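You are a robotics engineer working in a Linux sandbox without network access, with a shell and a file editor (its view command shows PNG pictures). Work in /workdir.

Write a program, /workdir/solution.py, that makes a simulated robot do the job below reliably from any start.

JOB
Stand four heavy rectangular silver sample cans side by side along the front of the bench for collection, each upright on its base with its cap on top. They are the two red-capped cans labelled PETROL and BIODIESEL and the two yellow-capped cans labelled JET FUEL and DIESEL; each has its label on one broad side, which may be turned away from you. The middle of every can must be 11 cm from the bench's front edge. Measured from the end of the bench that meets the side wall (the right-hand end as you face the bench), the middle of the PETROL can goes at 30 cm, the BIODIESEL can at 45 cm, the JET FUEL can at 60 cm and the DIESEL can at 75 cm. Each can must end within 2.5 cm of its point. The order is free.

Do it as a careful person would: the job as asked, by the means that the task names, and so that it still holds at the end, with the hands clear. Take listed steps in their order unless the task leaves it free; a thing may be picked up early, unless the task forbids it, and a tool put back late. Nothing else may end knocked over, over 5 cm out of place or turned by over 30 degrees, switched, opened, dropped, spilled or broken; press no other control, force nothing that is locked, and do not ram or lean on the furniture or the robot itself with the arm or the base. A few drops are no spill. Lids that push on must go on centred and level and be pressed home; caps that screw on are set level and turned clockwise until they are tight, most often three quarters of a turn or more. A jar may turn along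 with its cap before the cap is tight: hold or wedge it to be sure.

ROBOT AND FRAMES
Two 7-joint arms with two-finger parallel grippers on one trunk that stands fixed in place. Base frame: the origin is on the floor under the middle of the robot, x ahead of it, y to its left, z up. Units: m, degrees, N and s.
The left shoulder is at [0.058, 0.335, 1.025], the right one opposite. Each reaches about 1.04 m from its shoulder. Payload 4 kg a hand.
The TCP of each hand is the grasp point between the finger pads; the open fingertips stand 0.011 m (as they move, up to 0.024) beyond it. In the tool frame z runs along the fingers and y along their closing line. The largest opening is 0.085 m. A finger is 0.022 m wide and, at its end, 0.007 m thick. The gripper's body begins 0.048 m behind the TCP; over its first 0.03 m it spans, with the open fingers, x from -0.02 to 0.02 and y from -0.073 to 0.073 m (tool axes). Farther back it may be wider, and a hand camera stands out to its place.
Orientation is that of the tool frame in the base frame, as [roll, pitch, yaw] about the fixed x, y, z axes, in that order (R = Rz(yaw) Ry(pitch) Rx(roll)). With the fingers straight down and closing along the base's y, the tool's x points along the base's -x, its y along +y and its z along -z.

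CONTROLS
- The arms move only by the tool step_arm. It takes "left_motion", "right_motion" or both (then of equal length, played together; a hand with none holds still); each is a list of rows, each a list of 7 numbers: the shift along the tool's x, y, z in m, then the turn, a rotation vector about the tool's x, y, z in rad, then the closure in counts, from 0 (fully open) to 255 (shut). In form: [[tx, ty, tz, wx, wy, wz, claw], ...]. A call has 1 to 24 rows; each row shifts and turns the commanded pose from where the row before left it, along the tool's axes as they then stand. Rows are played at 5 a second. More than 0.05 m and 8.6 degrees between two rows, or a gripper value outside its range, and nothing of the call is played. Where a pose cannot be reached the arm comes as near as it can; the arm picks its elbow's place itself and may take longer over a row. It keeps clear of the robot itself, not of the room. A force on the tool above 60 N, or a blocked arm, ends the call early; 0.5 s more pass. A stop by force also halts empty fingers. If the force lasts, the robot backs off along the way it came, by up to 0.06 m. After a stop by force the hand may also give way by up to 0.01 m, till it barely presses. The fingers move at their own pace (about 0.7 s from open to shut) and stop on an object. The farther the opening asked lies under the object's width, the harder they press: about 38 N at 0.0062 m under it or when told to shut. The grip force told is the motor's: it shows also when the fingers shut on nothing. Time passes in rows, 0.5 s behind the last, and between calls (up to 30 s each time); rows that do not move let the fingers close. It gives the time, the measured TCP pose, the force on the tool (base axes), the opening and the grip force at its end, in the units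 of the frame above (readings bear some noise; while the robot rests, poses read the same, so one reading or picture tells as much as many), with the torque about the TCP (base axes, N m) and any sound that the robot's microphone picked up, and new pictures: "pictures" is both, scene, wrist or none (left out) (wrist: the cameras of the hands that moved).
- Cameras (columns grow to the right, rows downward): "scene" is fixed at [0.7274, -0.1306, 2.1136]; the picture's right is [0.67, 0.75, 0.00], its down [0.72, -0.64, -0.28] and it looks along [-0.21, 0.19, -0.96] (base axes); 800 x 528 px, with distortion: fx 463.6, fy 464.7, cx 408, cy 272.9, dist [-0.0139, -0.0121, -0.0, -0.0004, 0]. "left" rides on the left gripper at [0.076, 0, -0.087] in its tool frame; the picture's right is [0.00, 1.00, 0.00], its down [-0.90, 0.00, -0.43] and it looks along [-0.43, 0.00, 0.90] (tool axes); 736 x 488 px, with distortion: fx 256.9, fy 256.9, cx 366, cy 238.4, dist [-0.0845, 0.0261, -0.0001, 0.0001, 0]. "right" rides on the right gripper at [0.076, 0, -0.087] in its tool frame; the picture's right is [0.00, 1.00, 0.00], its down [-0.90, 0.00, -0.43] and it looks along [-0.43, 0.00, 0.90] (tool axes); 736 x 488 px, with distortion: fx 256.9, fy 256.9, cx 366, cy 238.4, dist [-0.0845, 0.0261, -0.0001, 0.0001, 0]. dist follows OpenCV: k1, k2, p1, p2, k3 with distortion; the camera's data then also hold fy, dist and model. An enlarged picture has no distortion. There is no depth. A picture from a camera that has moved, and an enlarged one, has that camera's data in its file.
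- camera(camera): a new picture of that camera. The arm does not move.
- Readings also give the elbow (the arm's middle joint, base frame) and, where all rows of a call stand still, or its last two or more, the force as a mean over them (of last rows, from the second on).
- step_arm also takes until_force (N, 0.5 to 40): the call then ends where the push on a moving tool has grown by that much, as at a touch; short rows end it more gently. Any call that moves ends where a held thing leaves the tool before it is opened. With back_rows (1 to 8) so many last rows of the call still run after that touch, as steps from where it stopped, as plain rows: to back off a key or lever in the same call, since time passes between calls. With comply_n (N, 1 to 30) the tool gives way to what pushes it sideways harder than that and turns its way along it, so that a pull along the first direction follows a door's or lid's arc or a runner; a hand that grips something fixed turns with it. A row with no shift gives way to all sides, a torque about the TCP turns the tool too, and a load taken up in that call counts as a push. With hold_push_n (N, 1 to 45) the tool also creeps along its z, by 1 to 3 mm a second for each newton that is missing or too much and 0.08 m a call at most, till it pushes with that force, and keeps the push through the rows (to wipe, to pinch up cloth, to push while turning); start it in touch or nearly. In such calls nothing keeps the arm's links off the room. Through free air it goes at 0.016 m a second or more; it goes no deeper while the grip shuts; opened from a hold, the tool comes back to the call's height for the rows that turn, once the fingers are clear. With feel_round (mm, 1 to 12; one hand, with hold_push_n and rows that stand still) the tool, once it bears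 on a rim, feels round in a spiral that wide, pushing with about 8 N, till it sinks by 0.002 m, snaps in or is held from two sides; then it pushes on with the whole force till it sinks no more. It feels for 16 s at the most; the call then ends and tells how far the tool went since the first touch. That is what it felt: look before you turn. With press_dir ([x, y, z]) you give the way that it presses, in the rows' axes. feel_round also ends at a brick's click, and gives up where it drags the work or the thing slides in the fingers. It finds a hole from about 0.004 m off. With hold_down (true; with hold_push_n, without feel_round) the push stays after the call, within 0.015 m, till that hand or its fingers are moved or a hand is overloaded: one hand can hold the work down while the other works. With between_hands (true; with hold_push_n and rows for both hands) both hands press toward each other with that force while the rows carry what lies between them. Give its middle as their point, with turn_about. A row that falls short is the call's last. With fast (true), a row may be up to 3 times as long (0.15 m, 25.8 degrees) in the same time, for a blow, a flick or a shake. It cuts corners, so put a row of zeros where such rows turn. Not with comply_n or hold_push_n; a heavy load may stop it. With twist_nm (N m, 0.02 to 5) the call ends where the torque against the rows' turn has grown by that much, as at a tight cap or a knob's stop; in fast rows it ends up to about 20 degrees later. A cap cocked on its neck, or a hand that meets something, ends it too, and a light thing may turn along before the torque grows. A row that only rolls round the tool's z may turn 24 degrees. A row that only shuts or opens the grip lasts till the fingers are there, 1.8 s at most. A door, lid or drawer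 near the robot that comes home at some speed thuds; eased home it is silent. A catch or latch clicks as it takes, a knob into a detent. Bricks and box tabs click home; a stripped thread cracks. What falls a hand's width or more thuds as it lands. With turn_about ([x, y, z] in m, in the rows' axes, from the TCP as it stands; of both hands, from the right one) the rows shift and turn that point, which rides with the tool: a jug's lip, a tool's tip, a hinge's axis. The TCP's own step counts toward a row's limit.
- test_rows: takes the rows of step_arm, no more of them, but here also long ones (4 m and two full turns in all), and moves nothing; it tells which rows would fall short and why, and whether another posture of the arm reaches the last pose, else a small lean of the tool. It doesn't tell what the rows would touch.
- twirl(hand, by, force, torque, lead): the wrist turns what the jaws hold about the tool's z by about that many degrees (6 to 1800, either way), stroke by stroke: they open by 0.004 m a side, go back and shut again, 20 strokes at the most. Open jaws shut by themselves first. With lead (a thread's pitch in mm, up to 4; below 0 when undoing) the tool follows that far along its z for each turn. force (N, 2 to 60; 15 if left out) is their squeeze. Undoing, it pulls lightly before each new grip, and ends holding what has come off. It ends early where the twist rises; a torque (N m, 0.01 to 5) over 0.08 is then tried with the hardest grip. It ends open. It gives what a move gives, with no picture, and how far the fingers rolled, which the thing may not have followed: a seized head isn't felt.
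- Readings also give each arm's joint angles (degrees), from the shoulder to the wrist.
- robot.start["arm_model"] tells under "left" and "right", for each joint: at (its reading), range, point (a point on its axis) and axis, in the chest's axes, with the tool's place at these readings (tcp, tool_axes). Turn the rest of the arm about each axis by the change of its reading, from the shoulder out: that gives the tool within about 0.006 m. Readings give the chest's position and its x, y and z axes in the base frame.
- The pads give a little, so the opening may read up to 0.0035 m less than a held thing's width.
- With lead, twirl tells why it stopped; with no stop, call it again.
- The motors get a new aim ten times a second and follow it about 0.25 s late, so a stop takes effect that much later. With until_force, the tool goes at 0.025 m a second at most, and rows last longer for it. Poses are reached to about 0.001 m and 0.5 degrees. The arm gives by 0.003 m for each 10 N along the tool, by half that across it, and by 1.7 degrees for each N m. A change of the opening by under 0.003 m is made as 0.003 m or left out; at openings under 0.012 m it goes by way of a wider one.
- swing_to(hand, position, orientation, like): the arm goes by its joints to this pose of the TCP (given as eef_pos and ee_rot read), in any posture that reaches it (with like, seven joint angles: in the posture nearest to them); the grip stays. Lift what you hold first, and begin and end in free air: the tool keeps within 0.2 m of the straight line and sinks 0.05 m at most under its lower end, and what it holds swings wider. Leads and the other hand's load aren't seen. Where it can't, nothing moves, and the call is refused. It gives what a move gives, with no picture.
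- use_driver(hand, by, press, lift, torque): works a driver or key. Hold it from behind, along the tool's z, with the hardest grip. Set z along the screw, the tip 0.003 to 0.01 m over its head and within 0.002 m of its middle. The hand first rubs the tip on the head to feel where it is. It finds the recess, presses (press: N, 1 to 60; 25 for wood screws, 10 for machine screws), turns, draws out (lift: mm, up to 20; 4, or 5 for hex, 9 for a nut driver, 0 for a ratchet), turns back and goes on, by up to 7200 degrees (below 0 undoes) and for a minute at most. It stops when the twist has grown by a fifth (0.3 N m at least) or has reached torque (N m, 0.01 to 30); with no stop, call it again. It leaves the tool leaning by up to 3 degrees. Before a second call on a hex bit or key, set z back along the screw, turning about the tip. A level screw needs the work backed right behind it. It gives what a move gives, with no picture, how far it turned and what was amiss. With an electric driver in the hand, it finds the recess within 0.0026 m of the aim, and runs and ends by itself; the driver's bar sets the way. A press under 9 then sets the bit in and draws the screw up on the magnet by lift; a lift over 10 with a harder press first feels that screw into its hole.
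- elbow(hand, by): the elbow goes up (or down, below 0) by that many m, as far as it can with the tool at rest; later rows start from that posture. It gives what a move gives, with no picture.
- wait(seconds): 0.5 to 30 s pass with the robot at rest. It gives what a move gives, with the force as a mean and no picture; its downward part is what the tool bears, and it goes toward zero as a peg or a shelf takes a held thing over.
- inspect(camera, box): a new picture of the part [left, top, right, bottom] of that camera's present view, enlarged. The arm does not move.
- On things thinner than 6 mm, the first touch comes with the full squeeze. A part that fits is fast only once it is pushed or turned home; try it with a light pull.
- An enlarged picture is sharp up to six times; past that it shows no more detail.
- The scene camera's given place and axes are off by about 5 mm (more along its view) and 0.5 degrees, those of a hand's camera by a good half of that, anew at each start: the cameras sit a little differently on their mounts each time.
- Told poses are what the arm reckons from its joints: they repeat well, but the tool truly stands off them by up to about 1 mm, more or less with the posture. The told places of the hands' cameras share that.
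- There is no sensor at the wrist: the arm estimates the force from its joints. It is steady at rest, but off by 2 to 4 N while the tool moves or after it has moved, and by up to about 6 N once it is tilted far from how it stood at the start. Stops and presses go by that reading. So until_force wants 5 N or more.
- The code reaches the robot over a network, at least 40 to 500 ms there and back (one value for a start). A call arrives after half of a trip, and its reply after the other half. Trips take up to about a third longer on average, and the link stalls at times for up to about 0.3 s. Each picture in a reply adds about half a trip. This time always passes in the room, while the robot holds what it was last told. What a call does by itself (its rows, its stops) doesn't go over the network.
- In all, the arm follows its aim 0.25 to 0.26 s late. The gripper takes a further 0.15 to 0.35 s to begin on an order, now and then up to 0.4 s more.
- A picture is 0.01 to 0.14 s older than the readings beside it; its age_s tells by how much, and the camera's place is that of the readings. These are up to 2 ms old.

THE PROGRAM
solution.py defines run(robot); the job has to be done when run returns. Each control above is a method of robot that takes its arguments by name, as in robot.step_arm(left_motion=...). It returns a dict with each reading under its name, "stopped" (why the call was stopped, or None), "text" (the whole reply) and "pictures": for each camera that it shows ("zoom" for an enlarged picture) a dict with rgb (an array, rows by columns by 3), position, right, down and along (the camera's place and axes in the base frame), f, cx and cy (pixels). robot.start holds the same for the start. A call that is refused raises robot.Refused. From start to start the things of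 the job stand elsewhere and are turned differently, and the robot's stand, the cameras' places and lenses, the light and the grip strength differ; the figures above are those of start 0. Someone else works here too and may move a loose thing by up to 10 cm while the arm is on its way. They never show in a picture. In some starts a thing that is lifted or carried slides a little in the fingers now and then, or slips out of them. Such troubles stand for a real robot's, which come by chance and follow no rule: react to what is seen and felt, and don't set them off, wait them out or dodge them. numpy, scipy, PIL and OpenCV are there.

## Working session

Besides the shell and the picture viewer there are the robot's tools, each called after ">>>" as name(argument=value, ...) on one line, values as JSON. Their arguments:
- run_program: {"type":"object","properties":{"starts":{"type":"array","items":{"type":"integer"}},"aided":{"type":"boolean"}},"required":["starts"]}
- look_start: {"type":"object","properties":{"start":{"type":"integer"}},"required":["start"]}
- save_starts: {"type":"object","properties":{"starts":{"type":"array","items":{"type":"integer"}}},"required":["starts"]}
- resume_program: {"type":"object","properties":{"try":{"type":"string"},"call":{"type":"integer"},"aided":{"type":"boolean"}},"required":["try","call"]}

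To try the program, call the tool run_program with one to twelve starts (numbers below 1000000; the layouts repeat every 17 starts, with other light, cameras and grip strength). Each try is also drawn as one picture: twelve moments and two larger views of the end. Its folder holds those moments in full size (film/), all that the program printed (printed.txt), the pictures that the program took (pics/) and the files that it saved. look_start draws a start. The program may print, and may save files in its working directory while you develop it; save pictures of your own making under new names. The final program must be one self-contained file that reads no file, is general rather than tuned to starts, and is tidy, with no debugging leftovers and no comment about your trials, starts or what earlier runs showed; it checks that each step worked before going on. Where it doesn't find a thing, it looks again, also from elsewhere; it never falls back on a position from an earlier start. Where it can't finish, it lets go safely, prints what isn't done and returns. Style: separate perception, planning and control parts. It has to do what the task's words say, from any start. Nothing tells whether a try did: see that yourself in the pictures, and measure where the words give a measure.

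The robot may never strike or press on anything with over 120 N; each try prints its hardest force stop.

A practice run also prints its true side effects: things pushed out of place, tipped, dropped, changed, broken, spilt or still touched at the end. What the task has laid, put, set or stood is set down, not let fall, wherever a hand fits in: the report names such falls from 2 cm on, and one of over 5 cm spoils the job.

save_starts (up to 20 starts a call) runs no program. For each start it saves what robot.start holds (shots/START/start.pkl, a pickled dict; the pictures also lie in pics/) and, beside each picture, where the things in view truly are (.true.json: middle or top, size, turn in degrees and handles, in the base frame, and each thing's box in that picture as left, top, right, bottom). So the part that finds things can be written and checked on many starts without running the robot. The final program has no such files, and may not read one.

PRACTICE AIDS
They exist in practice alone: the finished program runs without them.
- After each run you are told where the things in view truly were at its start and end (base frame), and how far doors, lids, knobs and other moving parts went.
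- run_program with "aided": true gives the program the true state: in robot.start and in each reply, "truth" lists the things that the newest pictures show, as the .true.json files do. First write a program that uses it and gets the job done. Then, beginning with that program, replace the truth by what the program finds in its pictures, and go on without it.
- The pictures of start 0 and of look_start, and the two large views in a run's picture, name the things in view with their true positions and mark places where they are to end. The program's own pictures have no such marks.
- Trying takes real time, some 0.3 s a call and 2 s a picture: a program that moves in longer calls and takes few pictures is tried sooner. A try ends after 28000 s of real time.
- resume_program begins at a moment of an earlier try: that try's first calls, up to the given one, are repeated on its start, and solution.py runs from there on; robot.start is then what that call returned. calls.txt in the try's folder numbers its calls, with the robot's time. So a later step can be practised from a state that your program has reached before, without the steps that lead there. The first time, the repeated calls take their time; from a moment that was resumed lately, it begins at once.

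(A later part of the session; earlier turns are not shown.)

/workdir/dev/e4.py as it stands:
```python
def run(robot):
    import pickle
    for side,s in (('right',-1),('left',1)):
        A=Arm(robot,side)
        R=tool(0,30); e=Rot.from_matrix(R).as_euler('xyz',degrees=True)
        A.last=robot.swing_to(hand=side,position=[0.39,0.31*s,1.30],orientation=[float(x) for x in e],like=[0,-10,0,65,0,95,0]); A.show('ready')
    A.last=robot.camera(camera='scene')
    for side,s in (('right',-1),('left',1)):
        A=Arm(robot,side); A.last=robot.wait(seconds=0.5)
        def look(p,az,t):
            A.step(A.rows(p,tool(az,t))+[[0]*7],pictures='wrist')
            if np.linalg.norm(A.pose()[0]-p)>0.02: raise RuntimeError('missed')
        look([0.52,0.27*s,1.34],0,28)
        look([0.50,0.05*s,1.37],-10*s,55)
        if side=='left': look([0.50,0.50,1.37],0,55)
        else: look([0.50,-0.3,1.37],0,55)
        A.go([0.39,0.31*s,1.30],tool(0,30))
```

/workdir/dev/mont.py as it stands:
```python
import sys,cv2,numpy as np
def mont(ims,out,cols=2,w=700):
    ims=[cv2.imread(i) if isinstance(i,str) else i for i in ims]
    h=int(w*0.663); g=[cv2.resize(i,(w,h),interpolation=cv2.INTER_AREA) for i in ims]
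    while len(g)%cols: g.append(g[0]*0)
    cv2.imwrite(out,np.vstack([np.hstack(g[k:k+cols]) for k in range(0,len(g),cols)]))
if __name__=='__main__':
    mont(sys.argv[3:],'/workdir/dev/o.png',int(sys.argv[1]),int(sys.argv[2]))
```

>>> run_program(starts=[0,1,2,3,4,5,6,7,8,9,10,11], aided=true)

```text
start 0: the program ran to its end; ended at 38 s after 13 calls; force stops 0; side effects: none; picture: runs/007_start0/film.png
truly, at the start (base frame, m): sample can middle [0.706, 0.334, 1.092], turned -70.0 degrees; sample can middle [0.724, -0.231, 1.092], turned -175.0 degrees; sample can middle [0.686, -0.017, 1.092], turned -120.0 degrees; sample can middle [0.819, -0.056, 1.092], turned -92.0 degrees
truly, at the end (base frame, m): sample can middle [0.706, 0.334, 1.092], turned -70.0 degrees; sample can middle [0.724, -0.231, 1.092], turned -175.0 degrees; sample can middle [0.686, -0.017, 1.092], turned -120.0 degrees; sample can middle [0.819, -0.056, 1.092], turned -92.0 degrees
ready t 8.3 [0.3901, -0.3094, 1.2999] [179.7, -30.0, 0.2] F [1.9, -0.7, 0.5] T [0.05, 0.13, 0.12] w 0.0851 0.1 q [-11.3, -14.9, -10.2, 78.8, -2.8, 85.8, 0.4] el [-0.0481, -0.3139, 1.4309] None
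ready t 15.9 [0.39, 0.3099, 1.2998] [179.6, -30.1, 0.4] F [0.4, 1.4, -0.3] T [-0.42, -0.01, -0.07] w 0.0851 0.0 q [-10.1, -14.9, -9.1, 78.9, -2.8, 85.7, -0.1] el [-0.0489, 0.3159, 1.4311] None
 t 19.4 [0.5206, -0.271, 1.3399] [-179.8, -27.8, -0.2] F [2.7, -0.3, 0.8] T [-0.03, 0.49, 0.11] w 0.0851 0.0 q [-3.9, 8.9, -19.7, 48.2, 9.8, 96.1, -11.6] el [0.123, -0.3399, 1.441] None
 t 22.2 [0.499, -0.0511, 1.3705] [-179.9, -55.0, 9.8] F [3.7, -1.1, -0.4] T [0.14, 0.33, 0.45] w 0.0851 0.0 q [17.9, 1.9, -34.5, 69.4, 37.8, 67.2, -43.6] el [0.0719, -0.333, 1.445] None
 t 25.2 [0.5006, -0.2986, 1.3702] [-179.7, -55.2, 0.2] F [3.6, -1.1, 0.5] T [0.1, 0.3, 0.42] w 0.0851 0.1 q [7.0, -14.3, -0.8, 83.0, 7.0, 56.6, -8.4] el [-0.043, -0.3479, 1.4321] None
 t 27.1 [0.3902, -0.3092, 1.3003] [-180.0, -30.3, -0.1] F [2.3, 0.5, 0.4] T [-0.03, 0.2, 0.1] w 0.0851 0.1 q [7.2, -14.9, 0.5, 79.2, 3.6, 85.5, -6.1] el [-0.0461, -0.349, 1.431] None
 t 30.1 [0.5201, 0.2691, 1.3391] [-179.8, -27.9, -0.1] F [0.9, 0.6, 0.8] T [-0.22, 0.04, -0.01] w 0.0851 0.0 q [-2.8, 8.7, -19.0, 48.7, 10.1, 95.9, -11.8] el [0.1211, 0.3389, 1.4409] None
 t 32.3 [0.4989, 0.0497, 1.3702] [-179.7, -55.0, -10.6] F [0.7, -0.1, 1.3] T [-0.22, 0.21, 0.13] w 0.0851 0.0 q [18.7, 1.8, -33.6, 69.4, 37.3, 66.9, -42.8] el [0.072, 0.333, 1.445] None
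 t 35.5 [0.4989, 0.5006, 1.3697] [179.5, -55.0, 0.4] F [0.2, -0.8, 0.6] T [-0.23, 0.14, 0.25] w 0.0851 0.1 q [13.5, -10.7, 42.7, 77.8, -21.1, 62.6, 33.3] el [-0.0099, 0.3541, 1.4391] None
 t 37.6 [0.3894, 0.3106, 1.2997] [-179.3, -30.3, 0.0] F [-0.3, 1.7, 0.9] T [-0.47, 0.18, 0.07] w 0.0851 0.1 q [8.6, -15.0, 0.8, 79.5, 4.9, 85.6, -7.1] el [-0.0471, 0.3522, 1.4311] None

start 1: the program ran to its end; ended at 35 s after 13 calls; force stops 0; side effects: none; picture: runs/007_start1/film.png
truly, at the start (base frame, m): sample can middle [0.673, 0.307, 1.092], turned -70.0 degrees; sample can middle [0.704, -0.166, 1.092], turned -175.0 degrees; sample can middle [0.663, -0.002, 1.092], turned -120.0 degrees; sample can middle [0.787, 0.025, 1.092], turned -92.0 degrees
truly, at the end (base frame, m): sample can middle [0.673, 0.307, 1.092], turned -70.0 degrees; sample can middle [0.704, -0.166, 1.092], turned -175.0 degrees; sample can middle [0.663, -0.002, 1.092], turned -120.0 degrees; sample can middle [0.787, 0.025, 1.092], turned -92.0 degrees
ready t 8.0 [0.3895, -0.3101, 1.3] [179.9, -30.1, 0.0] F [-0.4, 1.3, -1.1] T [0.02, -0.41, -0.31] w 0.0853 0.1 q [-11.4, -15.0, -9.9, 78.9, -3.0, 85.8, 0.5] el [-0.0489, -0.3139, 1.4309] None
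ready t 15.4 [0.3892, 0.3102, 1.2998] [-180.0, -30.1, -0.2] F [-2.8, 2.6, 2.4] T [-0.28, -0.17, -0.48] w 0.0853 0.2 q [-9.6, -14.9, -8.8, 78.9, -2.6, 85.8, 0.2] el [-0.049, 0.317, 1.431] None
 t 18.5 [0.5205, -0.2702, 1.3403] [179.8, -27.9, 0.0] F [-0.1, 0.4, -2.0] T [0.05, -0.5, -0.26] w 0.0853 0.0 q [-3.6, 9.0, -20.0, 48.2, 10.4, 96.2, -11.8] el [0.123, -0.3399, 1.441] None
 t 20.6 [0.5001, -0.0494, 1.3709] [-179.4, -55.1, 9.5] F [0.1, -2.3, -1.5] T [0.21, -0.82, 0.0] w 0.0853 0.1 q [17.9, 2.0, -34.5, 69.4, 37.6, 66.9, -43.6] el [0.0721, -0.333, 1.4451] None
 t 22.6 [0.4996, -0.3007, 1.3707] [179.9, -55.1, 0.0] F [-0.2, 0.4, -0.1] T [0.07, -0.45, -0.36] w 0.0853 0.1 q [7.0, -14.3, -0.9, 82.8, 7.6, 56.9, -8.9] el [-0.043, -0.3479, 1.4321] None
 t 24.1 [0.3898, -0.3096, 1.301] [-179.8, -30.3, -0.1] F [-1.4, 0.0, 0.5] T [0.1, -0.42, -0.19] w 0.0853 0.1 q [7.5, -15.0, 0.8, 79.2, 3.4, 85.6, -6.0] el [-0.0471, -0.35, 1.431] None
 t 26.9 [0.5207, 0.2701, 1.3398] [179.9, -28.0, -0.1] F [-2.9, 2.2, 2.8] T [-0.2, -0.05, -0.43] w 0.0853 0.1 q [-2.7, 8.6, -18.1, 48.6, 9.4, 95.7, -11.3] el [0.1211, 0.3392, 1.441] None
 t 29.5 [0.5015, 0.0507, 1.3704] [-179.9, -54.8, -9.7] F [-4.0, 1.2, 3.0] T [-0.12, 0.18, -0.27] w 0.0853 0.1 q [19.8, 2.4, -32.8, 68.8, 38.0, 67.7, -43.6] el [0.0749, 0.3309, 1.4448] None
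 t 33.2 [0.4998, 0.4989, 1.3695] [179.6, -55.2, 0.0] F [-2.6, 2.3, 3.1] T [-0.32, 0.3, -0.61] w 0.0853 0.1 q [13.9, -10.8, 42.7, 78.0, -21.3, 62.3, 33.5] el [-0.011, 0.3552, 1.439] None
 t 35.1 [0.3908, 0.3105, 1.2989] [-179.4, -30.1, 0.0] F [-1.3, 2.3, 5.0] T [-0.34, 0.24, -0.38] w 0.0853 0.1 q [8.8, -14.8, 1.1, 79.3, 4.7, 85.6, -6.9] el [-0.045, 0.3519, 1.4321] None

start 2: the program ran to its end; ended at 39 s after 13 calls; force stops 0; side effects: none; picture: runs/007_start2/film.png
truly, at the start (base frame, m): sample can middle [0.694, 0.163, 1.092], turned -70.0 degrees; sample can middle [0.711, -0.288, 1.092], turned -175.0 degrees; sample can middle [0.687, -0.063, 1.092], turned -120.0 degrees; sample can middle [0.826, -0.077, 1.092], turned -92.0 degrees
truly, at the end (base frame, m): sample can middle [0.694, 0.163, 1.092], turned -70.0 degrees; sample can middle [0.711, -0.288, 1.092], turned -175.0 degrees; sample can middle [0.687, -0.063, 1.092], turned -120.0 degrees; sample can middle [0.826, -0.077, 1.092], turned -92.0 degrees
ready t 8.5 [0.3902, -0.3099, 1.2997] [-180.0, -30.1, 0.2] F [0.1, 0.0, 1.7] T [0.21, 0.13, 0.09] w 0.0853 0.1 q [-10.9, -14.9, -9.5, 78.9, -3.1, 85.6, 0.7] el [-0.048, -0.3149, 1.4311] None
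ready t 16.4 [0.3899, 0.3099, 1.2998] [179.9, -30.2, 0.2] F [-0.2, 1.4, -0.3] T [-0.35, 0.04, -0.03] w 0.0853 0.0 q [-10.8, -15.0, -9.6, 79.0, -2.9, 85.6, 0.1] el [-0.049, 0.3151, 1.4311] None
 t 20.0 [0.5195, -0.2708, 1.3397] [-179.8, -27.9, -0.3] F [0.5, -0.9, 0.9] T [0.16, 0.26, 0.12] w 0.0853 0.2 q [-3.9, 8.7, -19.7, 48.6, 9.8, 95.9, -11.8] el [0.1209, -0.34, 1.441] None
 t 22.2 [0.4999, -0.0491, 1.3695] [179.8, -55.0, 10.3] F [-0.7, 1.2, 1.5] T [-0.07, 0.22, 0.01] w 0.0853 0.1 q [18.4, 2.1, -34.2, 69.4, 37.9, 67.1, -43.5] el [0.0728, -0.3318, 1.4449] None
 t 24.8 [0.4998, -0.3009, 1.3709] [179.7, -55.1, 0.2] F [-1.0, 1.8, 1.7] T [-0.17, 0.1, -0.07] w 0.0853 0.0 q [7.1, -14.3, -1.0, 82.7, 7.9, 57.0, -9.1] el [-0.0431, -0.3479, 1.4321] None
 t 26.5 [0.3898, -0.3096, 1.3008] [-179.8, -30.3, -0.1] F [0.3, -0.6, 2.1] T [0.2, 0.23, 0.26] w 0.0853 0.1 q [7.6, -15.0, 0.9, 79.2, 3.5, 85.6, -6.1] el [-0.0471, -0.35, 1.4308] None
 t 29.7 [0.52, 0.2696, 1.3398] [179.9, -27.9, 0.0] F [-0.9, 1.7, -0.3] T [-0.31, -0.2, -0.21] w 0.0853 0.0 q [-3.5, 8.7, -19.4, 48.6, 9.8, 95.8, -11.6] el [0.1211, 0.3391, 1.4412] None
 t 32.6 [0.5001, 0.0509, 1.3697] [-179.5, -54.8, -10.5] F [-2.1, 4.3, 1.0] T [-0.68, -0.15, -0.46] w 0.0853 0.0 q [18.7, 2.0, -33.6, 69.2, 37.5, 67.3, -42.9] el [0.0731, 0.3321, 1.4448] None
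 t 36.6 [0.5001, 0.4986, 1.3689] [179.6, -55.0, 0.3] F [-1.5, 3.3, -0.9] T [-0.6, -0.29, -0.5] w 0.0853 0.0 q [12.1, -10.5, 41.3, 78.1, -21.4, 62.3, 33.3] el [-0.0101, 0.3521, 1.4391] None
 t 38.7 [0.39, 0.3102, 1.2994] [-179.6, -30.1, -0.2] F [-1.0, 1.8, -0.8] T [-0.26, -0.14, -0.03] w 0.0853 0.0 q [8.1, -14.9, 0.8, 79.3, 4.1, 85.7, -6.3] el [-0.046, 0.35, 1.4311] None

start 3: the program ran to its end; ended at 35 s after 13 calls; force stops 0; side effects: none; picture: runs/007_start3/film.png
truly, at the start (base frame, m): sample can middle [0.704, 0.368, 1.092], turned -70.0 degrees; sample can middle [0.727, -0.195, 1.092], turned -175.0 degrees; sample can middle [0.721, 0.048, 1.092], turned -120.0 degrees; sample can middle [0.856, 0.062, 1.092], turned -92.0 degrees
truly, at the end (base frame, m): sample can middle [0.704, 0.368, 1.092], turned -70.0 degrees; sample can middle [0.727, -0.195, 1.092], turned -175.0 degrees; sample can middle [0.721, 0.048, 1.092], turned -120.0 degrees; sample can middle [0.856, 0.062, 1.092], turned -92.0 degrees
ready t 8.1 [0.3899, -0.3102, 1.2999] [-179.7, -29.9, 0.0] F [-0.2, 1.8, -1.6] T [-0.22, -0.1, -0.52] w 0.0852 0.2 q [-11.0, -14.8, -9.5, 78.7, -3.3, 86.0, 0.6] el [-0.0471, -0.315, 1.4309] None
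ready t 15.7 [0.3899, 0.3093, 1.3] [179.9, -30.0, 0.0] F [-0.4, -1.9, 0.8] T [0.37, 0.12, 0.09] w 0.0852 0.1 q [-11.2, -14.9, -9.8, 78.8, -3.1, 85.8, 0.4] el [-0.0478, 0.3141, 1.4309] None
 t 18.9 [0.5202, -0.2697, 1.34] [179.9, -28.3, 0.1] F [0.2, -0.8, -1.0] T [0.14, -0.13, -0.21] w 0.0852 0.1 q [-3.6, 8.5, -19.6, 49.0, 10.1, 95.4, -11.6] el [0.1199, -0.34, 1.4412] None
 t 21.1 [0.4999, -0.05, 1.3702] [180.0, -54.9, 9.9] F [-0.6, 0.7, -2.0] T [0.19, -0.27, -0.24] w 0.0852 0.1 q [18.5, 2.1, -34.1, 69.1, 37.8, 67.4, -43.5] el [0.0739, -0.3322, 1.4449] None
 t 23.2 [0.4998, -0.3002, 1.3706] [-180.0, -54.9, 0.1] F [-1.0, 1.0, -1.7] T [0.17, -0.41, -0.23] w 0.0852 0.1 q [7.1, -14.2, -0.9, 82.7, 7.6, 57.1, -8.9] el [-0.0419, -0.348, 1.433] None
 t 24.9 [0.3906, -0.3097, 1.299] [179.9, -30.2, 0.1] F [0.6, 1.8, -2.6] T [-0.16, -0.06, -0.2] w 0.0852 0.1 q [7.6, -14.8, 0.6, 79.4, 3.8, 85.5, -6.2] el [-0.0461, -0.3491, 1.4319] None
 t 27.9 [0.5197, 0.2699, 1.3395] [-180.0, -27.9, 0.2] F [-2.1, 2.7, -1.0] T [-0.28, -0.22, -0.2] w 0.0852 0.1 q [-3.8, 8.8, -19.9, 48.6, 10.1, 95.9, -11.8] el [0.121, 0.3399, 1.4411] None
 t 29.9 [0.4994, 0.0494, 1.37] [-179.7, -55.2, -10.6] F [0.6, 0.4, 0.7] T [0.11, 0.17, 0.07] w 0.0852 0.1 q [17.8, 1.8, -34.5, 69.7, 37.6, 66.7, -43.1] el [0.071, 0.333, 1.4449] None
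 t 33.1 [0.499, 0.5007, 1.3692] [179.5, -54.8, 0.6] F [0.1, 0.7, 0.8] T [-0.02, 0.15, -0.14] w 0.0852 0.1 q [12.1, -10.4, 41.7, 77.8, -21.5, 62.7, 33.3] el [-0.0091, 0.352, 1.439] None
 t 35.2 [0.389, 0.3104, 1.2988] [-179.7, -30.2, -0.3] F [-0.2, -1.7, 0.5] T [0.2, 0.07, 0.08] w 0.0852 0.1 q [7.8, -15.0, 0.8, 79.5, 3.9, 85.5, -6.0] el [-0.0469, 0.35, 1.431] None

start 4: the program ran to its end; ended at 37 s after 13 calls; force stops 0; side effects: none; picture: runs/007_start4/film.png
truly, at the start (base frame, m): sample can middle [0.557, 0.322, 1.092], turned -70.0 degrees; sample can middle [0.554, -0.218, 1.092], turned -175.0 degrees; sample can middle [0.577, -0.033, 1.092], turned -120.0 degrees; sample can middle [0.711, -0.052, 1.092], turned -92.0 degrees; measuring cylinder middle [0.703, -0.271, 1.12], turned -82.0 degrees
truly, at the end (base frame, m): sample can middle [0.557, 0.322, 1.092], turned -70.0 degrees; sample can middle [0.554, -0.218, 1.092], turned -175.0 degrees; sample can middle [0.577, -0.033, 1.092], turned -120.0 degrees; sample can middle [0.711, -0.052, 1.092], turned -92.0 degrees; measuring cylinder middle [0.703, -0.271, 1.12], turned -82.0 degrees
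ready t 8.5 [0.3899, -0.3101, 1.3] [179.8, -30.0, 0.2] F [-1.6, 2.8, -3.1] T [-0.34, -0.35, -0.11] w 0.0851 0.0 q [-10.6, -14.8, -9.6, 78.7, -2.7, 85.9, 0.3] el [-0.048, -0.3153, 1.4308] None
ready t 16.3 [0.3904, 0.3098, 1.2999] [-180.0, -29.9, 0.3] F [1.8, -1.4, 0.6] T [0.21, 0.46, -0.06] w 0.0851 0.0 q [-10.3, -14.7, -9.5, 78.7, -2.6, 85.9, -0.2] el [-0.0471, 0.3162, 1.4319] None
 t 19.7 [0.5198, -0.2697, 1.3399] [-180.0, -27.9, 0.1] F [-1.1, 2.4, -2.0] T [-0.27, -0.28, -0.18] w 0.0851 0.1 q [-3.4, 8.7, -19.3, 48.5, 9.9, 95.9, -11.5] el [0.1211, -0.3389, 1.4409] None
 t 21.9 [0.5012, -0.0502, 1.371] [-179.8, -55.1, 9.5] F [-2.3, 2.9, -2.5] T [-0.06, -0.59, -0.37] w 0.0851 0.0 q [18.5, 2.2, -34.1, 69.1, 38.1, 67.3, -43.8] el [0.0741, -0.332, 1.445] None
 t 24.4 [0.5004, -0.3007, 1.37] [-179.7, -55.0, 0.0] F [-1.7, 4.1, -2.5] T [-0.34, -0.36, -0.55] w 0.0851 0.0 q [7.5, -14.3, -0.2, 82.9, 7.1, 56.8, -8.3] el [-0.042, -0.349, 1.433] None
 t 26.1 [0.3894, -0.3093, 1.2992] [-180.0, -30.2, -0.1] F [-1.1, 2.6, -0.6] T [-0.26, -0.24, -0.09] w 0.0851 0.0 q [7.7, -15.0, 0.8, 79.5, 3.7, 85.5, -6.3] el [-0.047, -0.3501, 1.4308] None
 t 29.2 [0.5197, 0.2688, 1.3402] [-180.0, -28.2, 0.0] F [0.5, -2.7, -0.8] T [0.34, 0.2, 0.04] w 0.0851 0.1 q [-3.1, 8.4, -19.0, 49.0, 9.8, 95.4, -11.7] el [0.1191, 0.339, 1.4409] None
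 t 31.4 [0.4985, 0.0503, 1.3698] [179.5, -54.8, -10.0] F [2.6, -2.2, -0.4] T [0.13, 0.51, -0.01] w 0.0851 0.1 q [18.0, 1.6, -33.8, 69.6, 36.6, 66.7, -42.7] el [0.07, 0.333, 1.445] None
 t 34.5 [0.4998, 0.5007, 1.3722] [-179.2, -54.9, -0.6] F [1.6, -4.5, 0.6] T [0.18, 0.51, 0.17] w 0.0851 0.0 q [12.3, -10.4, 41.4, 77.2, -20.8, 62.7, 33.2] el [-0.0089, 0.3518, 1.439] None
 t 36.6 [0.3894, 0.3099, 1.3003] [-179.9, -30.7, 0.1] F [-0.7, -2.6, 1.1] T [0.31, 0.2, 0.05] w 0.0851 0.0 q [7.9, -15.3, 0.8, 79.7, 4.0, 85.1, -6.5] el [-0.049, 0.351, 1.431] None

start 5: the program ran to its end; ended at 34 s after 13 calls; force stops 0; side effects: none; picture: runs/007_start5/film.png
truly, at the start (base frame, m): sample can middle [0.7, 0.237, 1.092], turned -70.0 degrees; sample can middle [0.704, -0.139, 1.092], turned -175.0 degrees; sample can middle [0.651, -0.012, 1.092], turned -120.0 degrees; sample can middle [0.814, 0.021, 1.092], turned -92.0 degrees
truly, at the end (base frame, m): sample can middle [0.7, 0.237, 1.092], turned -70.0 degrees; sample can middle [0.704, -0.139, 1.092], turned -175.0 degrees; sample can middle [0.651, -0.012, 1.092], turned -120.0 degrees; sample can middle [0.814, 0.021, 1.092], turned -92.0 degrees
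ready t 8.1 [0.3896, -0.3102, 1.3002] [180.0, -30.1, 0.0] F [1.1, 3.2, -0.5] T [-0.45, 0.31, -0.14] w 0.0853 0.0 q [-11.1, -14.9, -9.6, 78.8, -3.0, 85.8, 0.5] el [-0.048, -0.3139, 1.4311] None
ready t 16.4 [0.3903, 0.3104, 1.3] [-180.0, -29.8, 0.0] F [-0.7, -0.2, 2.1] T [0.26, -0.33, -0.02] w 0.0853 0.0 q [-9.7, -14.6, -9.0, 78.5, -2.4, 86.1, -0.1] el [-0.0459, 0.3171, 1.4319] None
 t 19.3 [0.5201, -0.2702, 1.3397] [179.9, -27.9, 0.0] F [-1.1, 2.1, -1.6] T [-0.24, -0.2, 0.03] w 0.0853 0.0 q [-3.6, 8.9, -19.8, 48.4, 10.2, 96.0, -11.8] el [0.1219, -0.34, 1.441] None
 t 21.3 [0.4999, -0.0491, 1.3701] [179.8, -54.9, 10.3] F [0.1, 1.4, 0.3] T [-0.07, 0.38, -0.23] w 0.0853 0.1 q [18.3, 2.2, -34.4, 69.1, 37.8, 67.3, -43.3] el [0.074, -0.3321, 1.4449] None
 t 23.3 [0.4995, -0.3013, 1.3699] [-179.4, -55.3, -0.6] F [-0.5, 1.4, -1.1] T [-0.02, 0.12, -0.07] w 0.0853 0.1 q [7.0, -14.5, -0.8, 83.2, 7.4, 56.5, -9.1] el [-0.044, -0.3482, 1.432] None
 t 24.8 [0.3896, -0.3089, 1.3002] [179.9, -30.0, -0.1] F [0.6, 0.4, 0.6] T [-0.07, 0.3, -0.09] w 0.0853 0.0 q [7.5, -14.8, 0.5, 79.0, 3.7, 85.9, -6.4] el [-0.0461, -0.3488, 1.432] None
 t 27.4 [0.5198, 0.2699, 1.3395] [-180.0, -28.2, 0.0] F [0.1, 1.0, 1.5] T [0.09, -0.22, -0.04] w 0.0853 0.1 q [-2.8, 8.3, -18.3, 49.2, 9.5, 95.3, -11.4] el [0.1179, 0.3391, 1.4411] None
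 t 29.2 [0.4997, 0.05, 1.3711] [179.7, -54.8, -9.6] F [0.4, 1.7, 2.0] T [0.27, -0.02, -0.21] w 0.0853 0.0 q [19.3, 2.2, -33.3, 68.9, 37.7, 67.6, -43.5] el [0.0741, 0.332, 1.445] None
 t 32.2 [0.5016, 0.5003, 1.3712] [-179.8, -55.2, -0.5] F [-1.3, 1.6, 2.0] T [0.31, -0.24, -0.17] w 0.0853 0.1 q [13.3, -10.3, 42.6, 77.5, -21.7, 62.5, 34.0] el [-0.0079, 0.3531, 1.4401] None
 t 34.0 [0.3902, 0.3101, 1.2989] [-179.7, -30.0, 0.3] F [0.0, 1.7, 1.9] T [-0.03, -0.1, -0.08] w 0.0853 0.1 q [8.7, -14.8, 1.0, 79.3, 4.5, 85.7, -7.1] el [-0.0451, 0.3511, 1.4322] None

start 6: the program ran to its end; ended at 37 s after 13 calls; force stops 0; side effects: none; picture: runs/007_start6/film.png
truly, at the start (base frame, m): sample can middle [0.706, 0.144, 1.092], turned -70.0 degrees; sample can middle [0.744, -0.3, 1.092], turned -175.0 degrees; sample can middle [0.714, -0.096, 1.092], turned -120.0 degrees; sample can middle [0.826, -0.088, 1.092], turned -92.0 degrees
truly, at the end (base frame, m): sample can middle [0.706, 0.144, 1.092], turned -70.0 degrees; sample can middle [0.744, -0.3, 1.092], turned -175.0 degrees; sample can middle [0.714, -0.096, 1.092], turned -120.0 degrees; sample can middle [0.826, -0.088, 1.092], turned -92.0 degrees
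ready t 8.1 [0.39, -0.3101, 1.2995] [179.9, -29.8, 0.1] F [0.1, 1.3, 1.7] T [-0.07, 0.04, -0.23] w 0.085 0.1 q [-10.1, -14.7, -9.2, 78.7, -2.6, 86.0, 0.1] el [-0.047, -0.316, 1.4321] None
ready t 16.1 [0.3899, 0.3093, 1.3003] [-180.0, -30.1, -0.2] F [-1.9, 2.1, -0.3] T [-0.15, -0.12, -0.22] w 0.085 0.1 q [-11.3, -14.9, -9.8, 78.7, -3.2, 85.8, 0.7] el [-0.0478, 0.314, 1.4309] None
 t 19.8 [0.5199, -0.2701, 1.341] [-179.9, -28.2, -0.1] F [-2.2, -0.2, 2.3] T [0.05, -0.16, -0.09] w 0.085 0.0 q [-3.1, 8.5, -18.7, 48.6, 9.6, 95.7, -11.5] el [0.1201, -0.3389, 1.4409] None
 t 22.0 [0.4999, -0.0492, 1.3701] [179.8, -55.0, 10.4] F [0.0, -1.5, 3.0] T [0.14, 0.24, 0.1] w 0.085 0.0 q [19.0, 2.0, -33.5, 69.4, 37.7, 67.0, -43.2] el [0.073, -0.3318, 1.445] None
 t 24.4 [0.4985, -0.3006, 1.3696] [-179.9, -55.2, -0.2] F [1.0, -1.3, 3.4] T [0.34, 0.24, 0.06] w 0.085 0.0 q [7.9, -14.6, -0.5, 83.3, 8.2, 56.7, -9.6] el [-0.044, -0.35, 1.4319] None
 t 26.1 [0.3903, -0.31, 1.3003] [179.9, -30.0, 0.0] F [1.3, 1.4, 1.7] T [-0.01, 0.24, -0.12] w 0.085 0.0 q [8.4, -14.7, 1.2, 78.9, 3.9, 85.9, -6.4] el [-0.045, -0.3511, 1.432] None
 t 29.2 [0.5204, 0.2702, 1.3401] [-179.9, -28.1, -0.1] F [0.1, 1.6, -0.7] T [-0.15, 0.06, -0.2] w 0.085 0.2 q [-3.8, 8.7, -19.9, 48.6, 10.2, 95.8, -11.7] el [0.1208, 0.3401, 1.4409] None
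 t 31.5 [0.5001, 0.0496, 1.37] [179.8, -54.8, -9.7] F [-0.6, -0.5, -0.3] T [0.14, -0.03, 0.11] w 0.085 0.0 q [18.4, 2.2, -34.3, 69.0, 37.9, 67.6, -43.7] el [0.0741, 0.3319, 1.445] None
 t 34.7 [0.5, 0.501, 1.3694] [179.4, -55.2, 0.5] F [-0.1, -0.8, 0.7] T [0.06, 0.0, 0.03] w 0.085 0.1 q [12.4, -10.5, 42.0, 78.0, -21.9, 62.3, 33.7] el [-0.0088, 0.3519, 1.4391] None
 t 36.8 [0.3893, 0.3091, 1.2998] [-179.2, -30.2, -0.3] F [0.5, 0.6, 0.0] T [-0.09, 0.23, -0.11] w 0.085 0.1 q [7.9, -14.9, 0.2, 79.3, 4.6, 85.7, -6.7] el [-0.0472, 0.3501, 1.4311] None

start 7: the program ran to its end; ended at 40 s after 13 calls; force stops 0; side effects: none; picture: runs/007_start7/film.png
truly, at the start (base frame, m): sample can middle [0.593, 0.274, 1.092], turned -70.0 degrees; sample can middle [0.613, -0.206, 1.092], turned -175.0 degrees; sample can middle [0.57, -0.049, 1.092], turned -120.0 degrees; sample can middle [0.718, -0.095, 1.092], turned -92.0 degrees
truly, at the end (base frame, m): sample can middle [0.593, 0.274, 1.092], turned -70.0 degrees; sample can middle [0.613, -0.206, 1.092], turned -175.0 degrees; sample can middle [0.57, -0.049, 1.092], turned -120.0 degrees; sample can middle [0.718, -0.095, 1.092], turned -92.0 degrees; measuring cylinder middle [0.759, -0.271, 1.12], turned -82.0 degrees
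ready t 8.7 [0.3902, -0.3098, 1.2997] [179.7, -29.9, 0.2] F [-1.6, 0.5, 0.6] T [0.02, -0.06, -0.21] w 0.0851 0.0 q [-11.1, -14.7, -10.1, 78.6, -2.7, 86.0, 0.3] el [-0.0469, -0.315, 1.4311] None
ready t 16.7 [0.3896, 0.31, 1.3] [179.9, -30.1, 0.0] F [0.3, -2.1, -0.7] T [0.17, 0.11, -0.08] w 0.0851 0.0 q [-10.9, -15.0, -9.5, 78.9, -3.1, 85.7, 0.5] el [-0.0491, 0.3148, 1.431] None
 t 20.7 [0.5197, -0.2703, 1.3403] [-179.6, -27.9, -0.3] F [-2.0, -0.9, 0.4] T [-0.01, -0.2, 0.04] w 0.0851 0.2 q [-4.1, 8.7, -19.7, 48.5, 9.5, 95.9, -11.6] el [0.1209, -0.34, 1.4409] None
 t 23.1 [0.4997, -0.0498, 1.3696] [179.4, -55.0, 10.5] F [-2.0, 0.7, -0.9] T [0.01, -0.34, 0.02] w 0.0851 0.1 q [18.0, 2.1, -34.8, 69.4, 38.2, 67.3, -43.5] el [0.0729, -0.3319, 1.4452] None
 t 25.8 [0.5002, -0.3011, 1.3693] [-179.5, -55.0, -0.3] F [-0.4, 2.5, 0.1] T [-0.32, -0.1, -0.06] w 0.0851 0.0 q [7.0, -14.3, -0.6, 82.9, 7.1, 56.8, -8.6] el [-0.043, -0.348, 1.433] None
 t 27.7 [0.3898, -0.309, 1.3003] [-180.0, -30.4, 0.0] F [-1.7, 0.7, -0.6] T [-0.07, -0.25, 0.01] w 0.0851 0.1 q [7.4, -15.0, 0.6, 79.3, 3.6, 85.5, -6.1] el [-0.047, -0.349, 1.431] None
 t 31.1 [0.5203, 0.2697, 1.3393] [179.8, -28.0, 0.2] F [-0.9, -1.5, -1.5] T [0.12, -0.14, -0.17] w 0.0851 0.0 q [-3.8, 8.6, -19.7, 48.8, 9.8, 95.6, -11.7] el [0.1211, 0.3398, 1.4412] None
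 t 33.4 [0.4999, 0.0497, 1.3696] [-179.8, -54.7, -10.0] F [0.6, -1.6, -2.5] T [-0.01, -0.21, -0.23] w 0.0851 0.0 q [18.6, 2.4, -34.3, 68.8, 38.0, 67.9, -43.5] el [0.075, 0.3319, 1.4451] None
 t 36.9 [0.5017, 0.5005, 1.3705] [179.9, -55.2, -0.2] F [0.4, -2.5, -2.4] T [0.11, -0.16, -0.1] w 0.0851 0.0 q [12.7, -10.2, 42.3, 77.7, -22.0, 62.5, 34.1] el [-0.0069, 0.3518, 1.4401] None
 t 39.3 [0.3899, 0.3099, 1.2999] [-179.6, -30.2, 0.1] F [0.5, -1.7, -0.2] T [0.28, 0.15, -0.21] w 0.0851 0.0 q [8.1, -14.9, 0.8, 79.3, 4.3, 85.6, -6.7] el [-0.046, 0.3511, 1.4311] None

start 8: the program ran to its end; ended at 40 s after 13 calls; force stops 0; side effects: none; picture: runs/007_start8/film.png
truly, at the start (base frame, m): sample can middle [0.538, 0.316, 1.092], turned -70.0 degrees; sample can middle [0.55, -0.244, 1.092], turned -175.0 degrees; sample can middle [0.492, 0.084, 1.092], turned -120.0 degrees; sample can middle [0.704, 0.113, 1.092], turned -92.0 degrees; measuring cylinder middle [0.697, -0.171, 1.12], turned -82.0 degrees
truly, at the end (base frame, m): sample can middle [0.538, 0.316, 1.092], turned -70.0 degrees; sample can middle [0.55, -0.244, 1.092], turned -175.0 degrees; sample can middle [0.492, 0.084, 1.092], turned -120.0 degrees; sample can middle [0.704, 0.113, 1.092], turned -92.0 degrees; measuring cylinder middle [0.697, -0.171, 1.12], turned -82.0 degrees
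ready t 8.1 [0.3899, -0.3099, 1.2999] [-180.0, -30.0, 0.0] F [0.9, -0.2, 0.8] T [0.04, 0.19, -0.13] w 0.0852 0.0 q [-11.2, -14.8, -9.9, 78.7, -3.0, 85.9, 0.3] el [-0.048, -0.314, 1.431] None
ready t 15.8 [0.3901, 0.3101, 1.3001] [180.0, -29.9, 0.0] F [-0.5, -0.9, 0.6] T [0.15, 0.06, -0.11] w 0.0852 0.0 q [-9.5, -14.7, -8.9, 78.6, -2.4, 86.0, -0.1] el [-0.0471, 0.3182, 1.432] None
 t 20.1 [0.52, -0.2697, 1.34] [-180.0, -28.0, -0.1] F [1.5, -0.2, 2.1] T [0.13, 0.36, -0.05] w 0.0852 0.2 q [-3.7, 8.7, -20.0, 48.7, 10.2, 95.8, -11.9] el [0.121, -0.3401, 1.441] None
 t 22.7 [0.4992, -0.0502, 1.3704] [-179.7, -54.9, 9.7] F [1.9, -1.2, 1.1] T [0.06, 0.33, -0.1] w 0.0852 0.1 q [18.0, 1.9, -34.4, 69.3, 37.6, 67.2, -43.5] el [0.0718, -0.3331, 1.4449] None
 t 25.5 [0.5009, -0.3001, 1.3706] [179.4, -55.1, 0.6] F [1.9, -1.0, 1.8] T [0.14, 0.58, 0.03] w 0.0852 0.1 q [6.8, -14.1, -1.2, 82.7, 7.7, 56.9, -8.7] el [-0.0422, -0.3471, 1.4329] None
 t 27.6 [0.3897, -0.3101, 1.3] [-179.9, -30.4, 0.1] F [1.1, 0.6, 1.0] T [0.02, 0.25, -0.01] w 0.0852 0.1 q [7.3, -15.1, 0.7, 79.6, 3.4, 85.3, -5.8] el [-0.0479, -0.349, 1.4311] None
 t 31.2 [0.5196, 0.2699, 1.3404] [179.9, -28.2, 0.2] F [-0.8, 0.1, 0.0] T [0.05, -0.24, -0.27] w 0.0852 0.1 q [-2.8, 8.3, -18.3, 49.0, 9.5, 95.4, -11.6] el [0.119, 0.339, 1.4408] None
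 t 33.8 [0.4998, 0.05, 1.3695] [-179.9, -54.6, -10.4] F [-0.7, -1.7, 2.8] T [0.28, 0.17, -0.03] w 0.0852 0.0 q [18.8, 2.0, -33.3, 69.2, 37.0, 67.2, -42.6] el [0.0728, 0.3321, 1.4451] None
 t 37.4 [0.4987, 0.5005, 1.3692] [179.9, -55.3, 0.1] F [1.2, -1.5, -0.1] T [0.12, 0.09, 0.02] w 0.0852 0.0 q [14.4, -11.2, 42.8, 78.4, -20.3, 61.7, 33.0] el [-0.0141, 0.356, 1.438] None
 t 39.9 [0.39, 0.3097, 1.3001] [-179.8, -30.1, 0.3] F [-0.8, -2.4, 0.9] T [0.3, -0.09, 0.23] w 0.0852 0.1 q [8.9, -14.8, 1.3, 79.1, 4.5, 85.9, -7.1] el [-0.045, 0.3521, 1.4319] None

start 9: the program ran to its end; ended at 38 s after 13 calls; force stops 0; side effects: none; picture: runs/007_start9/film.png
truly, at the start (base frame, m): sample can middle [0.697, 0.464, 1.092], turned -70.0 degrees; sample can middle [0.688, -0.043, 1.092], turned -175.0 degrees; sample can middle [0.732, 0.106, 1.092], turned -120.0 degrees; sample can middle [0.861, 0.087, 1.092], turned -92.0 degrees
truly, at the end (base frame, m): sample can middle [0.697, 0.464, 1.092], turned -70.0 degrees; sample can middle [0.688, -0.043, 1.092], turned -175.0 degrees; sample can middle [0.732, 0.106, 1.092], turned -120.0 degrees; sample can middle [0.861, 0.087, 1.092], turned -92.0 degrees
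ready t 8.3 [0.3901, -0.3097, 1.2998] [179.8, -30.0, 0.0] F [-0.7, 1.8, -1.3] T [0.19, -0.09, -0.14] w 0.0851 0.0 q [-9.5, -14.8, -9.1, 78.8, -2.1, 85.8, -0.4] el [-0.0478, -0.3179, 1.431] None
ready t 15.8 [0.3897, 0.3094, 1.3004] [179.9, -30.0, 0.0] F [0.0, 0.7, 0.7] T [-0.01, -0.08, -0.01] w 0.0851 0.1 q [-10.7, -14.8, -9.5, 78.7, -3.0, 85.9, 0.3] el [-0.048, 0.3149, 1.431] None
 t 19.7 [0.52, -0.2703, 1.3404] [-179.8, -27.8, -0.2] F [0.0, 1.6, 0.1] T [0.09, -0.1, -0.1] w 0.0851 0.1 q [-2.5, 8.8, -17.9, 48.2, 9.3, 96.2, -11.4] el [0.1219, -0.3381, 1.4411] None
 t 22.1 [0.4989, -0.05, 1.3704] [-179.5, -55.2, 9.8] F [1.6, 3.4, -2.4] T [0.03, -0.32, -0.47] w 0.0851 0.1 q [19.1, 1.6, -32.9, 69.8, 37.2, 66.5, -43.3] el [0.0701, -0.3331, 1.4449] None
 t 24.4 [0.4996, -0.3002, 1.3707] [179.5, -55.2, 0.3] F [0.1, 1.3, -2.3] T [0.34, -0.49, -0.32] w 0.0851 0.0 q [8.2, -14.3, -0.6, 82.8, 8.7, 57.0, -9.7] el [-0.0419, -0.35, 1.4318] None
 t 26.3 [0.39, -0.3102, 1.3011] [-179.9, -30.3, 0.0] F [0.5, 2.1, 0.5] T [0.02, -0.01, -0.15] w 0.0851 0.2 q [8.7, -14.9, 1.6, 79.1, 3.9, 85.7, -6.3] el [-0.0462, -0.3519, 1.4308] None
 t 29.4 [0.5201, 0.2697, 1.3391] [179.9, -28.1, 0.1] F [-0.3, 0.2, 0.4] T [-0.01, 0.02, 0.22] w 0.0851 0.0 q [-3.5, 8.5, -19.3, 49.0, 9.7, 95.4, -11.7] el [0.1199, 0.3391, 1.4409] None
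 t 31.8 [0.4997, 0.0494, 1.3696] [-179.6, -54.7, -10.1] F [0.5, 1.9, 0.8] T [-0.26, -0.08, -0.14] w 0.0851 0.0 q [19.0, 2.4, -34.0, 68.9, 38.3, 68.0, -43.7] el [0.0751, 0.3319, 1.4451] None
 t 35.2 [0.5019, 0.5011, 1.3697] [179.8, -55.1, -0.2] F [0.1, 1.1, 0.9] T [-0.21, 0.03, -0.05] w 0.0851 0.1 q [12.3, -10.0, 42.3, 77.7, -22.6, 62.7, 34.6] el [-0.0061, 0.352, 1.44] None
 t 37.4 [0.3896, 0.3098, 1.2998] [-179.8, -30.3, 0.1] F [-0.8, 1.0, 1.0] T [-0.08, -0.02, 0.05] w 0.0851 0.0 q [7.9, -14.9, 0.7, 79.3, 4.1, 85.6, -6.6] el [-0.0471, 0.3501, 1.4309] None

start 10: the program ran to its end; ended at 37 s after 13 calls; force stops 0; side effects: none; picture: runs/007_start10/film.png
truly, at the start (base frame, m): sample can middle [0.507, 0.254, 1.092], turned -70.0 degrees; sample can middle [0.499, -0.255, 1.092], turned -175.0 degrees; sample can middle [0.527, -0.032, 1.092], turned -120.0 degrees; sample can middle [0.681, -0.046, 1.092], turned -92.0 degrees; measuring cylinder middle [0.723, -0.271, 1.12], turned -82.0 degrees
truly, at the end (base frame, m): sample can middle [0.507, 0.254, 1.092], turned -70.0 degrees; sample can middle [0.499, -0.255, 1.092], turned -175.0 degrees; sample can middle [0.527, -0.032, 1.092], turned -120.0 degrees; sample can middle [0.681, -0.046, 1.092], turned -92.0 degrees; measuring cylinder middle [0.723, -0.271, 1.12], turned -82.0 degrees
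ready t 8.5 [0.3901, -0.3095, 1.3001] [179.7, -30.2, 0.1] F [-0.4, -1.2, 1.1] T [0.02, 0.23, 0.14] w 0.0852 0.1 q [-9.8, -15.0, -9.3, 79.0, -2.3, 85.6, -0.2] el [-0.049, -0.3168, 1.431] None
ready t 16.3 [0.3897, 0.3094, 1.3004] [-180.0, -30.0, -0.1] F [1.3, 1.3, -0.5] T [-0.36, 0.34, 0.02] w 0.0852 0.1 q [-11.0, -14.8, -9.8, 78.7, -3.0, 85.9, 0.4] el [-0.0481, 0.3149, 1.4311] None
 t 19.6 [0.5198, -0.2699, 1.3396] [-179.9, -27.9, 0.0] F [0.9, -1.4, -2.4] T [0.26, 0.06, -0.01] w 0.0852 0.0 q [-2.8, 8.6, -18.3, 48.7, 9.5, 95.8, -11.4] el [0.1209, -0.3391, 1.441] None
 t 21.7 [0.4998, -0.05, 1.3707] [-179.9, -54.8, 9.8] F [-1.5, -4.1, -0.1] T [0.39, 0.01, 0.6] w 0.0852 0.1 q [19.1, 2.1, -33.3, 68.9, 37.5, 67.5, -43.2] el [0.0739, -0.332, 1.4448] None
 t 23.9 [0.5003, -0.3009, 1.3696] [-179.5, -55.3, 0.0] F [0.0, -4.4, -0.7] T [0.31, -0.06, 0.42] w 0.0852 0.1 q [8.0, -14.5, 0.2, 83.2, 7.1, 56.4, -8.4] el [-0.0431, -0.3502, 1.432] None
 t 25.7 [0.3898, -0.3093, 1.3004] [-180.0, -30.0, -0.1] F [-2.3, -1.9, -0.1] T [0.33, -0.08, 0.25] w 0.0852 0.0 q [8.2, -14.7, 1.0, 78.9, 3.9, 86.0, -6.5] el [-0.045, -0.3499, 1.4321] None
 t 28.6 [0.5197, 0.27, 1.3392] [179.9, -27.9, 0.2] F [-0.3, 0.1, 0.7] T [-0.14, 0.14, -0.01] w 0.0852 0.0 q [-3.7, 8.7, -19.7, 48.8, 10.0, 95.8, -11.9] el [0.121, 0.3401, 1.441] None
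 t 31.3 [0.4995, 0.0508, 1.3708] [-179.9, -55.0, -10.0] F [2.1, -0.3, -1.1] T [-0.23, 0.16, 0.06] w 0.0852 0.1 q [18.1, 2.0, -34.4, 69.2, 37.8, 67.3, -43.3] el [0.0729, 0.333, 1.445] None
 t 35.0 [0.5025, 0.499, 1.3696] [-179.5, -55.1, -0.7] F [1.1, -0.4, -1.0] T [-0.11, 0.14, -0.04] w 0.0852 0.0 q [11.6, -10.1, 41.2, 77.8, -22.0, 62.3, 34.2] el [-0.0071, 0.3509, 1.4399] None
 t 37.0 [0.3895, 0.3097, 1.3003] [-179.8, -30.2, 0.3] F [-0.2, -0.7, -0.3] T [-0.12, -0.08, 0.01] w 0.0852 0.1 q [7.8, -14.9, 0.6, 79.2, 4.1, 85.8, -6.8] el [-0.0461, 0.3501, 1.4311] None

start 11: the program ran to its end; ended at 38 s after 13 calls; force stops 0; side effects: none; picture: runs/007_start11/film.png
truly, at the start (base frame, m): sample can middle [0.766, 0.23, 1.092], turned -70.0 degrees; sample can middle [0.777, -0.285, 1.092], turned -175.0 degrees; sample can middle [0.753, 0.082, 1.092], turned -120.0 degrees; sample can middle [0.883, 0.07, 1.092], turned -92.0 degrees
truly, at the end (base frame, m): sample can middle [0.766, 0.23, 1.092], turned -70.0 degrees; sample can middle [0.777, -0.285, 1.092], turned -175.0 degrees; sample can middle [0.753, 0.082, 1.092], turned -120.0 degrees; sample can middle [0.883, 0.07, 1.092], turned -92.0 degrees
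ready t 8.2 [0.3898, -0.31, 1.3004] [-180.0, -30.0, 0.0] F [2.2, 0.9, 1.0] T [-0.26, 0.37, -0.04] w 0.0852 0.1 q [-10.8, -14.8, -9.5, 78.7, -2.9, 85.9, 0.4] el [-0.0482, -0.3149, 1.4311] None
ready t 15.9 [0.39, 0.3097, 1.2997] [-179.8, -29.8, 0.1] F [0.5, -0.8, 0.5] T [0.16, -0.09, 0.13] w 0.0852 0.1 q [-9.6, -14.6, -9.2, 78.6, -2.1, 86.0, -0.5] el [-0.0469, 0.3172, 1.4319] None
 t 19.6 [0.5202, -0.2694, 1.3395] [-179.9, -27.9, -0.1] F [-0.8, -1.4, -2.7] T [-0.13, -0.43, 0.3] w 0.0852 0.0 q [-3.5, 8.8, -19.5, 48.5, 9.9, 95.9, -11.8] el [0.122, -0.3388, 1.441] None
 t 22.5 [0.5003, -0.0514, 1.3695] [-179.9, -55.1, 10.0] F [-0.9, -0.5, -1.5] T [0.0, -0.2, 0.28] w 0.0852 0.1 q [17.9, 1.7, -34.0, 69.8, 37.3, 66.5, -43.1] el [0.0699, -0.333, 1.4451] None
 t 25.6 [0.4991, -0.2992, 1.3711] [179.7, -54.7, 0.2] F [0.4, -0.8, -1.1] T [-0.35, 0.17, 0.25] w 0.0852 0.1 q [7.3, -14.1, -1.1, 82.3, 8.0, 57.7, -9.2] el [-0.0411, -0.348, 1.4331] None
 t 27.4 [0.3898, -0.3101, 1.2997] [-179.9, -30.5, 0.0] F [1.3, -2.0, 0.5] T [0.06, 0.04, 0.4] w 0.0852 0.1 q [7.8, -15.2, 1.0, 79.7, 3.6, 85.1, -6.1] el [-0.049, -0.3503, 1.4311] None
 t 30.6 [0.5197, 0.2692, 1.3406] [179.7, -28.4, 0.0] F [-0.6, -1.5, -0.8] T [0.24, -0.27, 0.16] w 0.0852 0.0 q [-2.8, 8.2, -18.0, 49.2, 9.1, 95.2, -11.3] el [0.118, 0.3379, 1.4421] None
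 t 32.7 [0.5, 0.0503, 1.3702] [-179.8, -54.8, -10.3] F [0.1, -2.0, -1.0] T [0.14, -0.29, 0.31] w 0.0852 0.1 q [19.4, 2.0, -32.9, 69.2, 37.3, 67.2, -42.9] el [0.073, 0.332, 1.4449] None
 t 35.9 [0.4989, 0.5004, 1.3697] [-180.0, -54.9, 0.0] F [-0.3, -1.9, 0.3] T [0.25, -0.25, 0.28] w 0.0852 0.1 q [13.0, -10.6, 42.1, 77.7, -20.9, 62.6, 33.2] el [-0.0101, 0.353, 1.4389] None
 t 38.0 [0.3901, 0.3099, 1.2991] [179.9, -30.4, 0.4] F [2.0, -0.8, 1.2] T [0.23, 0.25, 0.19] w 0.0852 0.0 q [8.5, -15.0, 1.2, 79.6, 4.2, 85.3, -6.9] el [-0.0468, 0.3511, 1.431] None
```

```bash
cd /workdir; (echo "print=lambda *a,**k:None"; cat dev/explib.py dev/e4.py) > solution.py; ls runs/007_start0/pics | grep png | tr '\n' ' '; cd dev; P=../runs/007_start; python3 mont.py 3 620 ${P}0/pics/005_right.png ${P}0/pics/006_right.png ${P}0/pics/011_left.png ${P}11/pics/005_right.png ${P}11/pics/011_left.png ${P}11/pics/012_left.png ${P}4/pics/005_right.png ${P}4/pics/007_right.png ${P}4/pics/010_left.png
```

```text
000_left.png 000_right.png 000_scene.png 005_scene.png 007_right.png 008_right.png 010_right.png 014_left.png 015_left.png 016_left.png [ WARN:0@0.038] global loadsave.cpp:275 findDecoder imread_('../runs/007_start0/pics/005_right.png'): can't open/read file: check file path/integrity
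[ WARN:0@0.038] global loadsave.cpp:275 findDecoder imread_('../runs/007_start0/pics/006_right.png'): can't open/read file: check file path/integrity
[ WARN:0@0.038] global loadsave.cpp:275 findDecoder imread_('../runs/007_start0/pics/011_left.png'): can't open/read file: check file path/integrity
[ WARN:0@0.038] global loadsave.cpp:275 findDecoder imread_('../runs/007_start11/pics/005_right.png'): can't open/read file: check file path/integrity
[ WARN:0@0.038] global loadsave.cpp:275 findDecoder imread_('../runs/007_start11/pics/011_left.png'): can't open/read file: check file path/integrity
[ WARN:0@0.038] global loadsave.cpp:275 findDecoder imread_('../runs/007_start11/pics/012_left.png'): can't open/read file: check file path/integrity
[ WARN:0@0.038] global loadsave.cpp:275 findDecoder imread_('../runs/007_start4/pics/005_right.png'): can't open/read file: check file path/integrity
[ WARN:0@0.077] global loadsave.cpp:275 findDecoder imread_('../runs/007_start4/pics/010_left.png'): can't open/read file: check file path/integrity
Traceback (most recent call last):
  File "/workdir/dev/mont.py", line 8, in <module>
    mont(sys.argv[3:],'/workdir/dev/o.png',int(sys.argv[1]),int(sys.argv[2]))
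    ~~~~^^^^^^^^^^^^^^^^^^^^^^^^^^^^^^^^^^^^^^^^^^^^^^^^^^^^^^^^^^^^^^^^^^^^^
  File "/workdir/dev/mont.py", line 4, in mont
    h=int(w*0.663); g=[cv2.resize(i,(w,h),interpolation=cv2.INTER_AREA) for i in ims]
                       ~~~~~~~~~~^^^^^^^^^^^^^^^^^^^^^^^^^^^^^^^^^^^^^^
cv2.error: OpenCV(4.12.0) /io/opencv/modules/imgproc/src/resize.cpp:4208: error: (-215:Assertion failed) !ssize.empty() in function 'resize'
```

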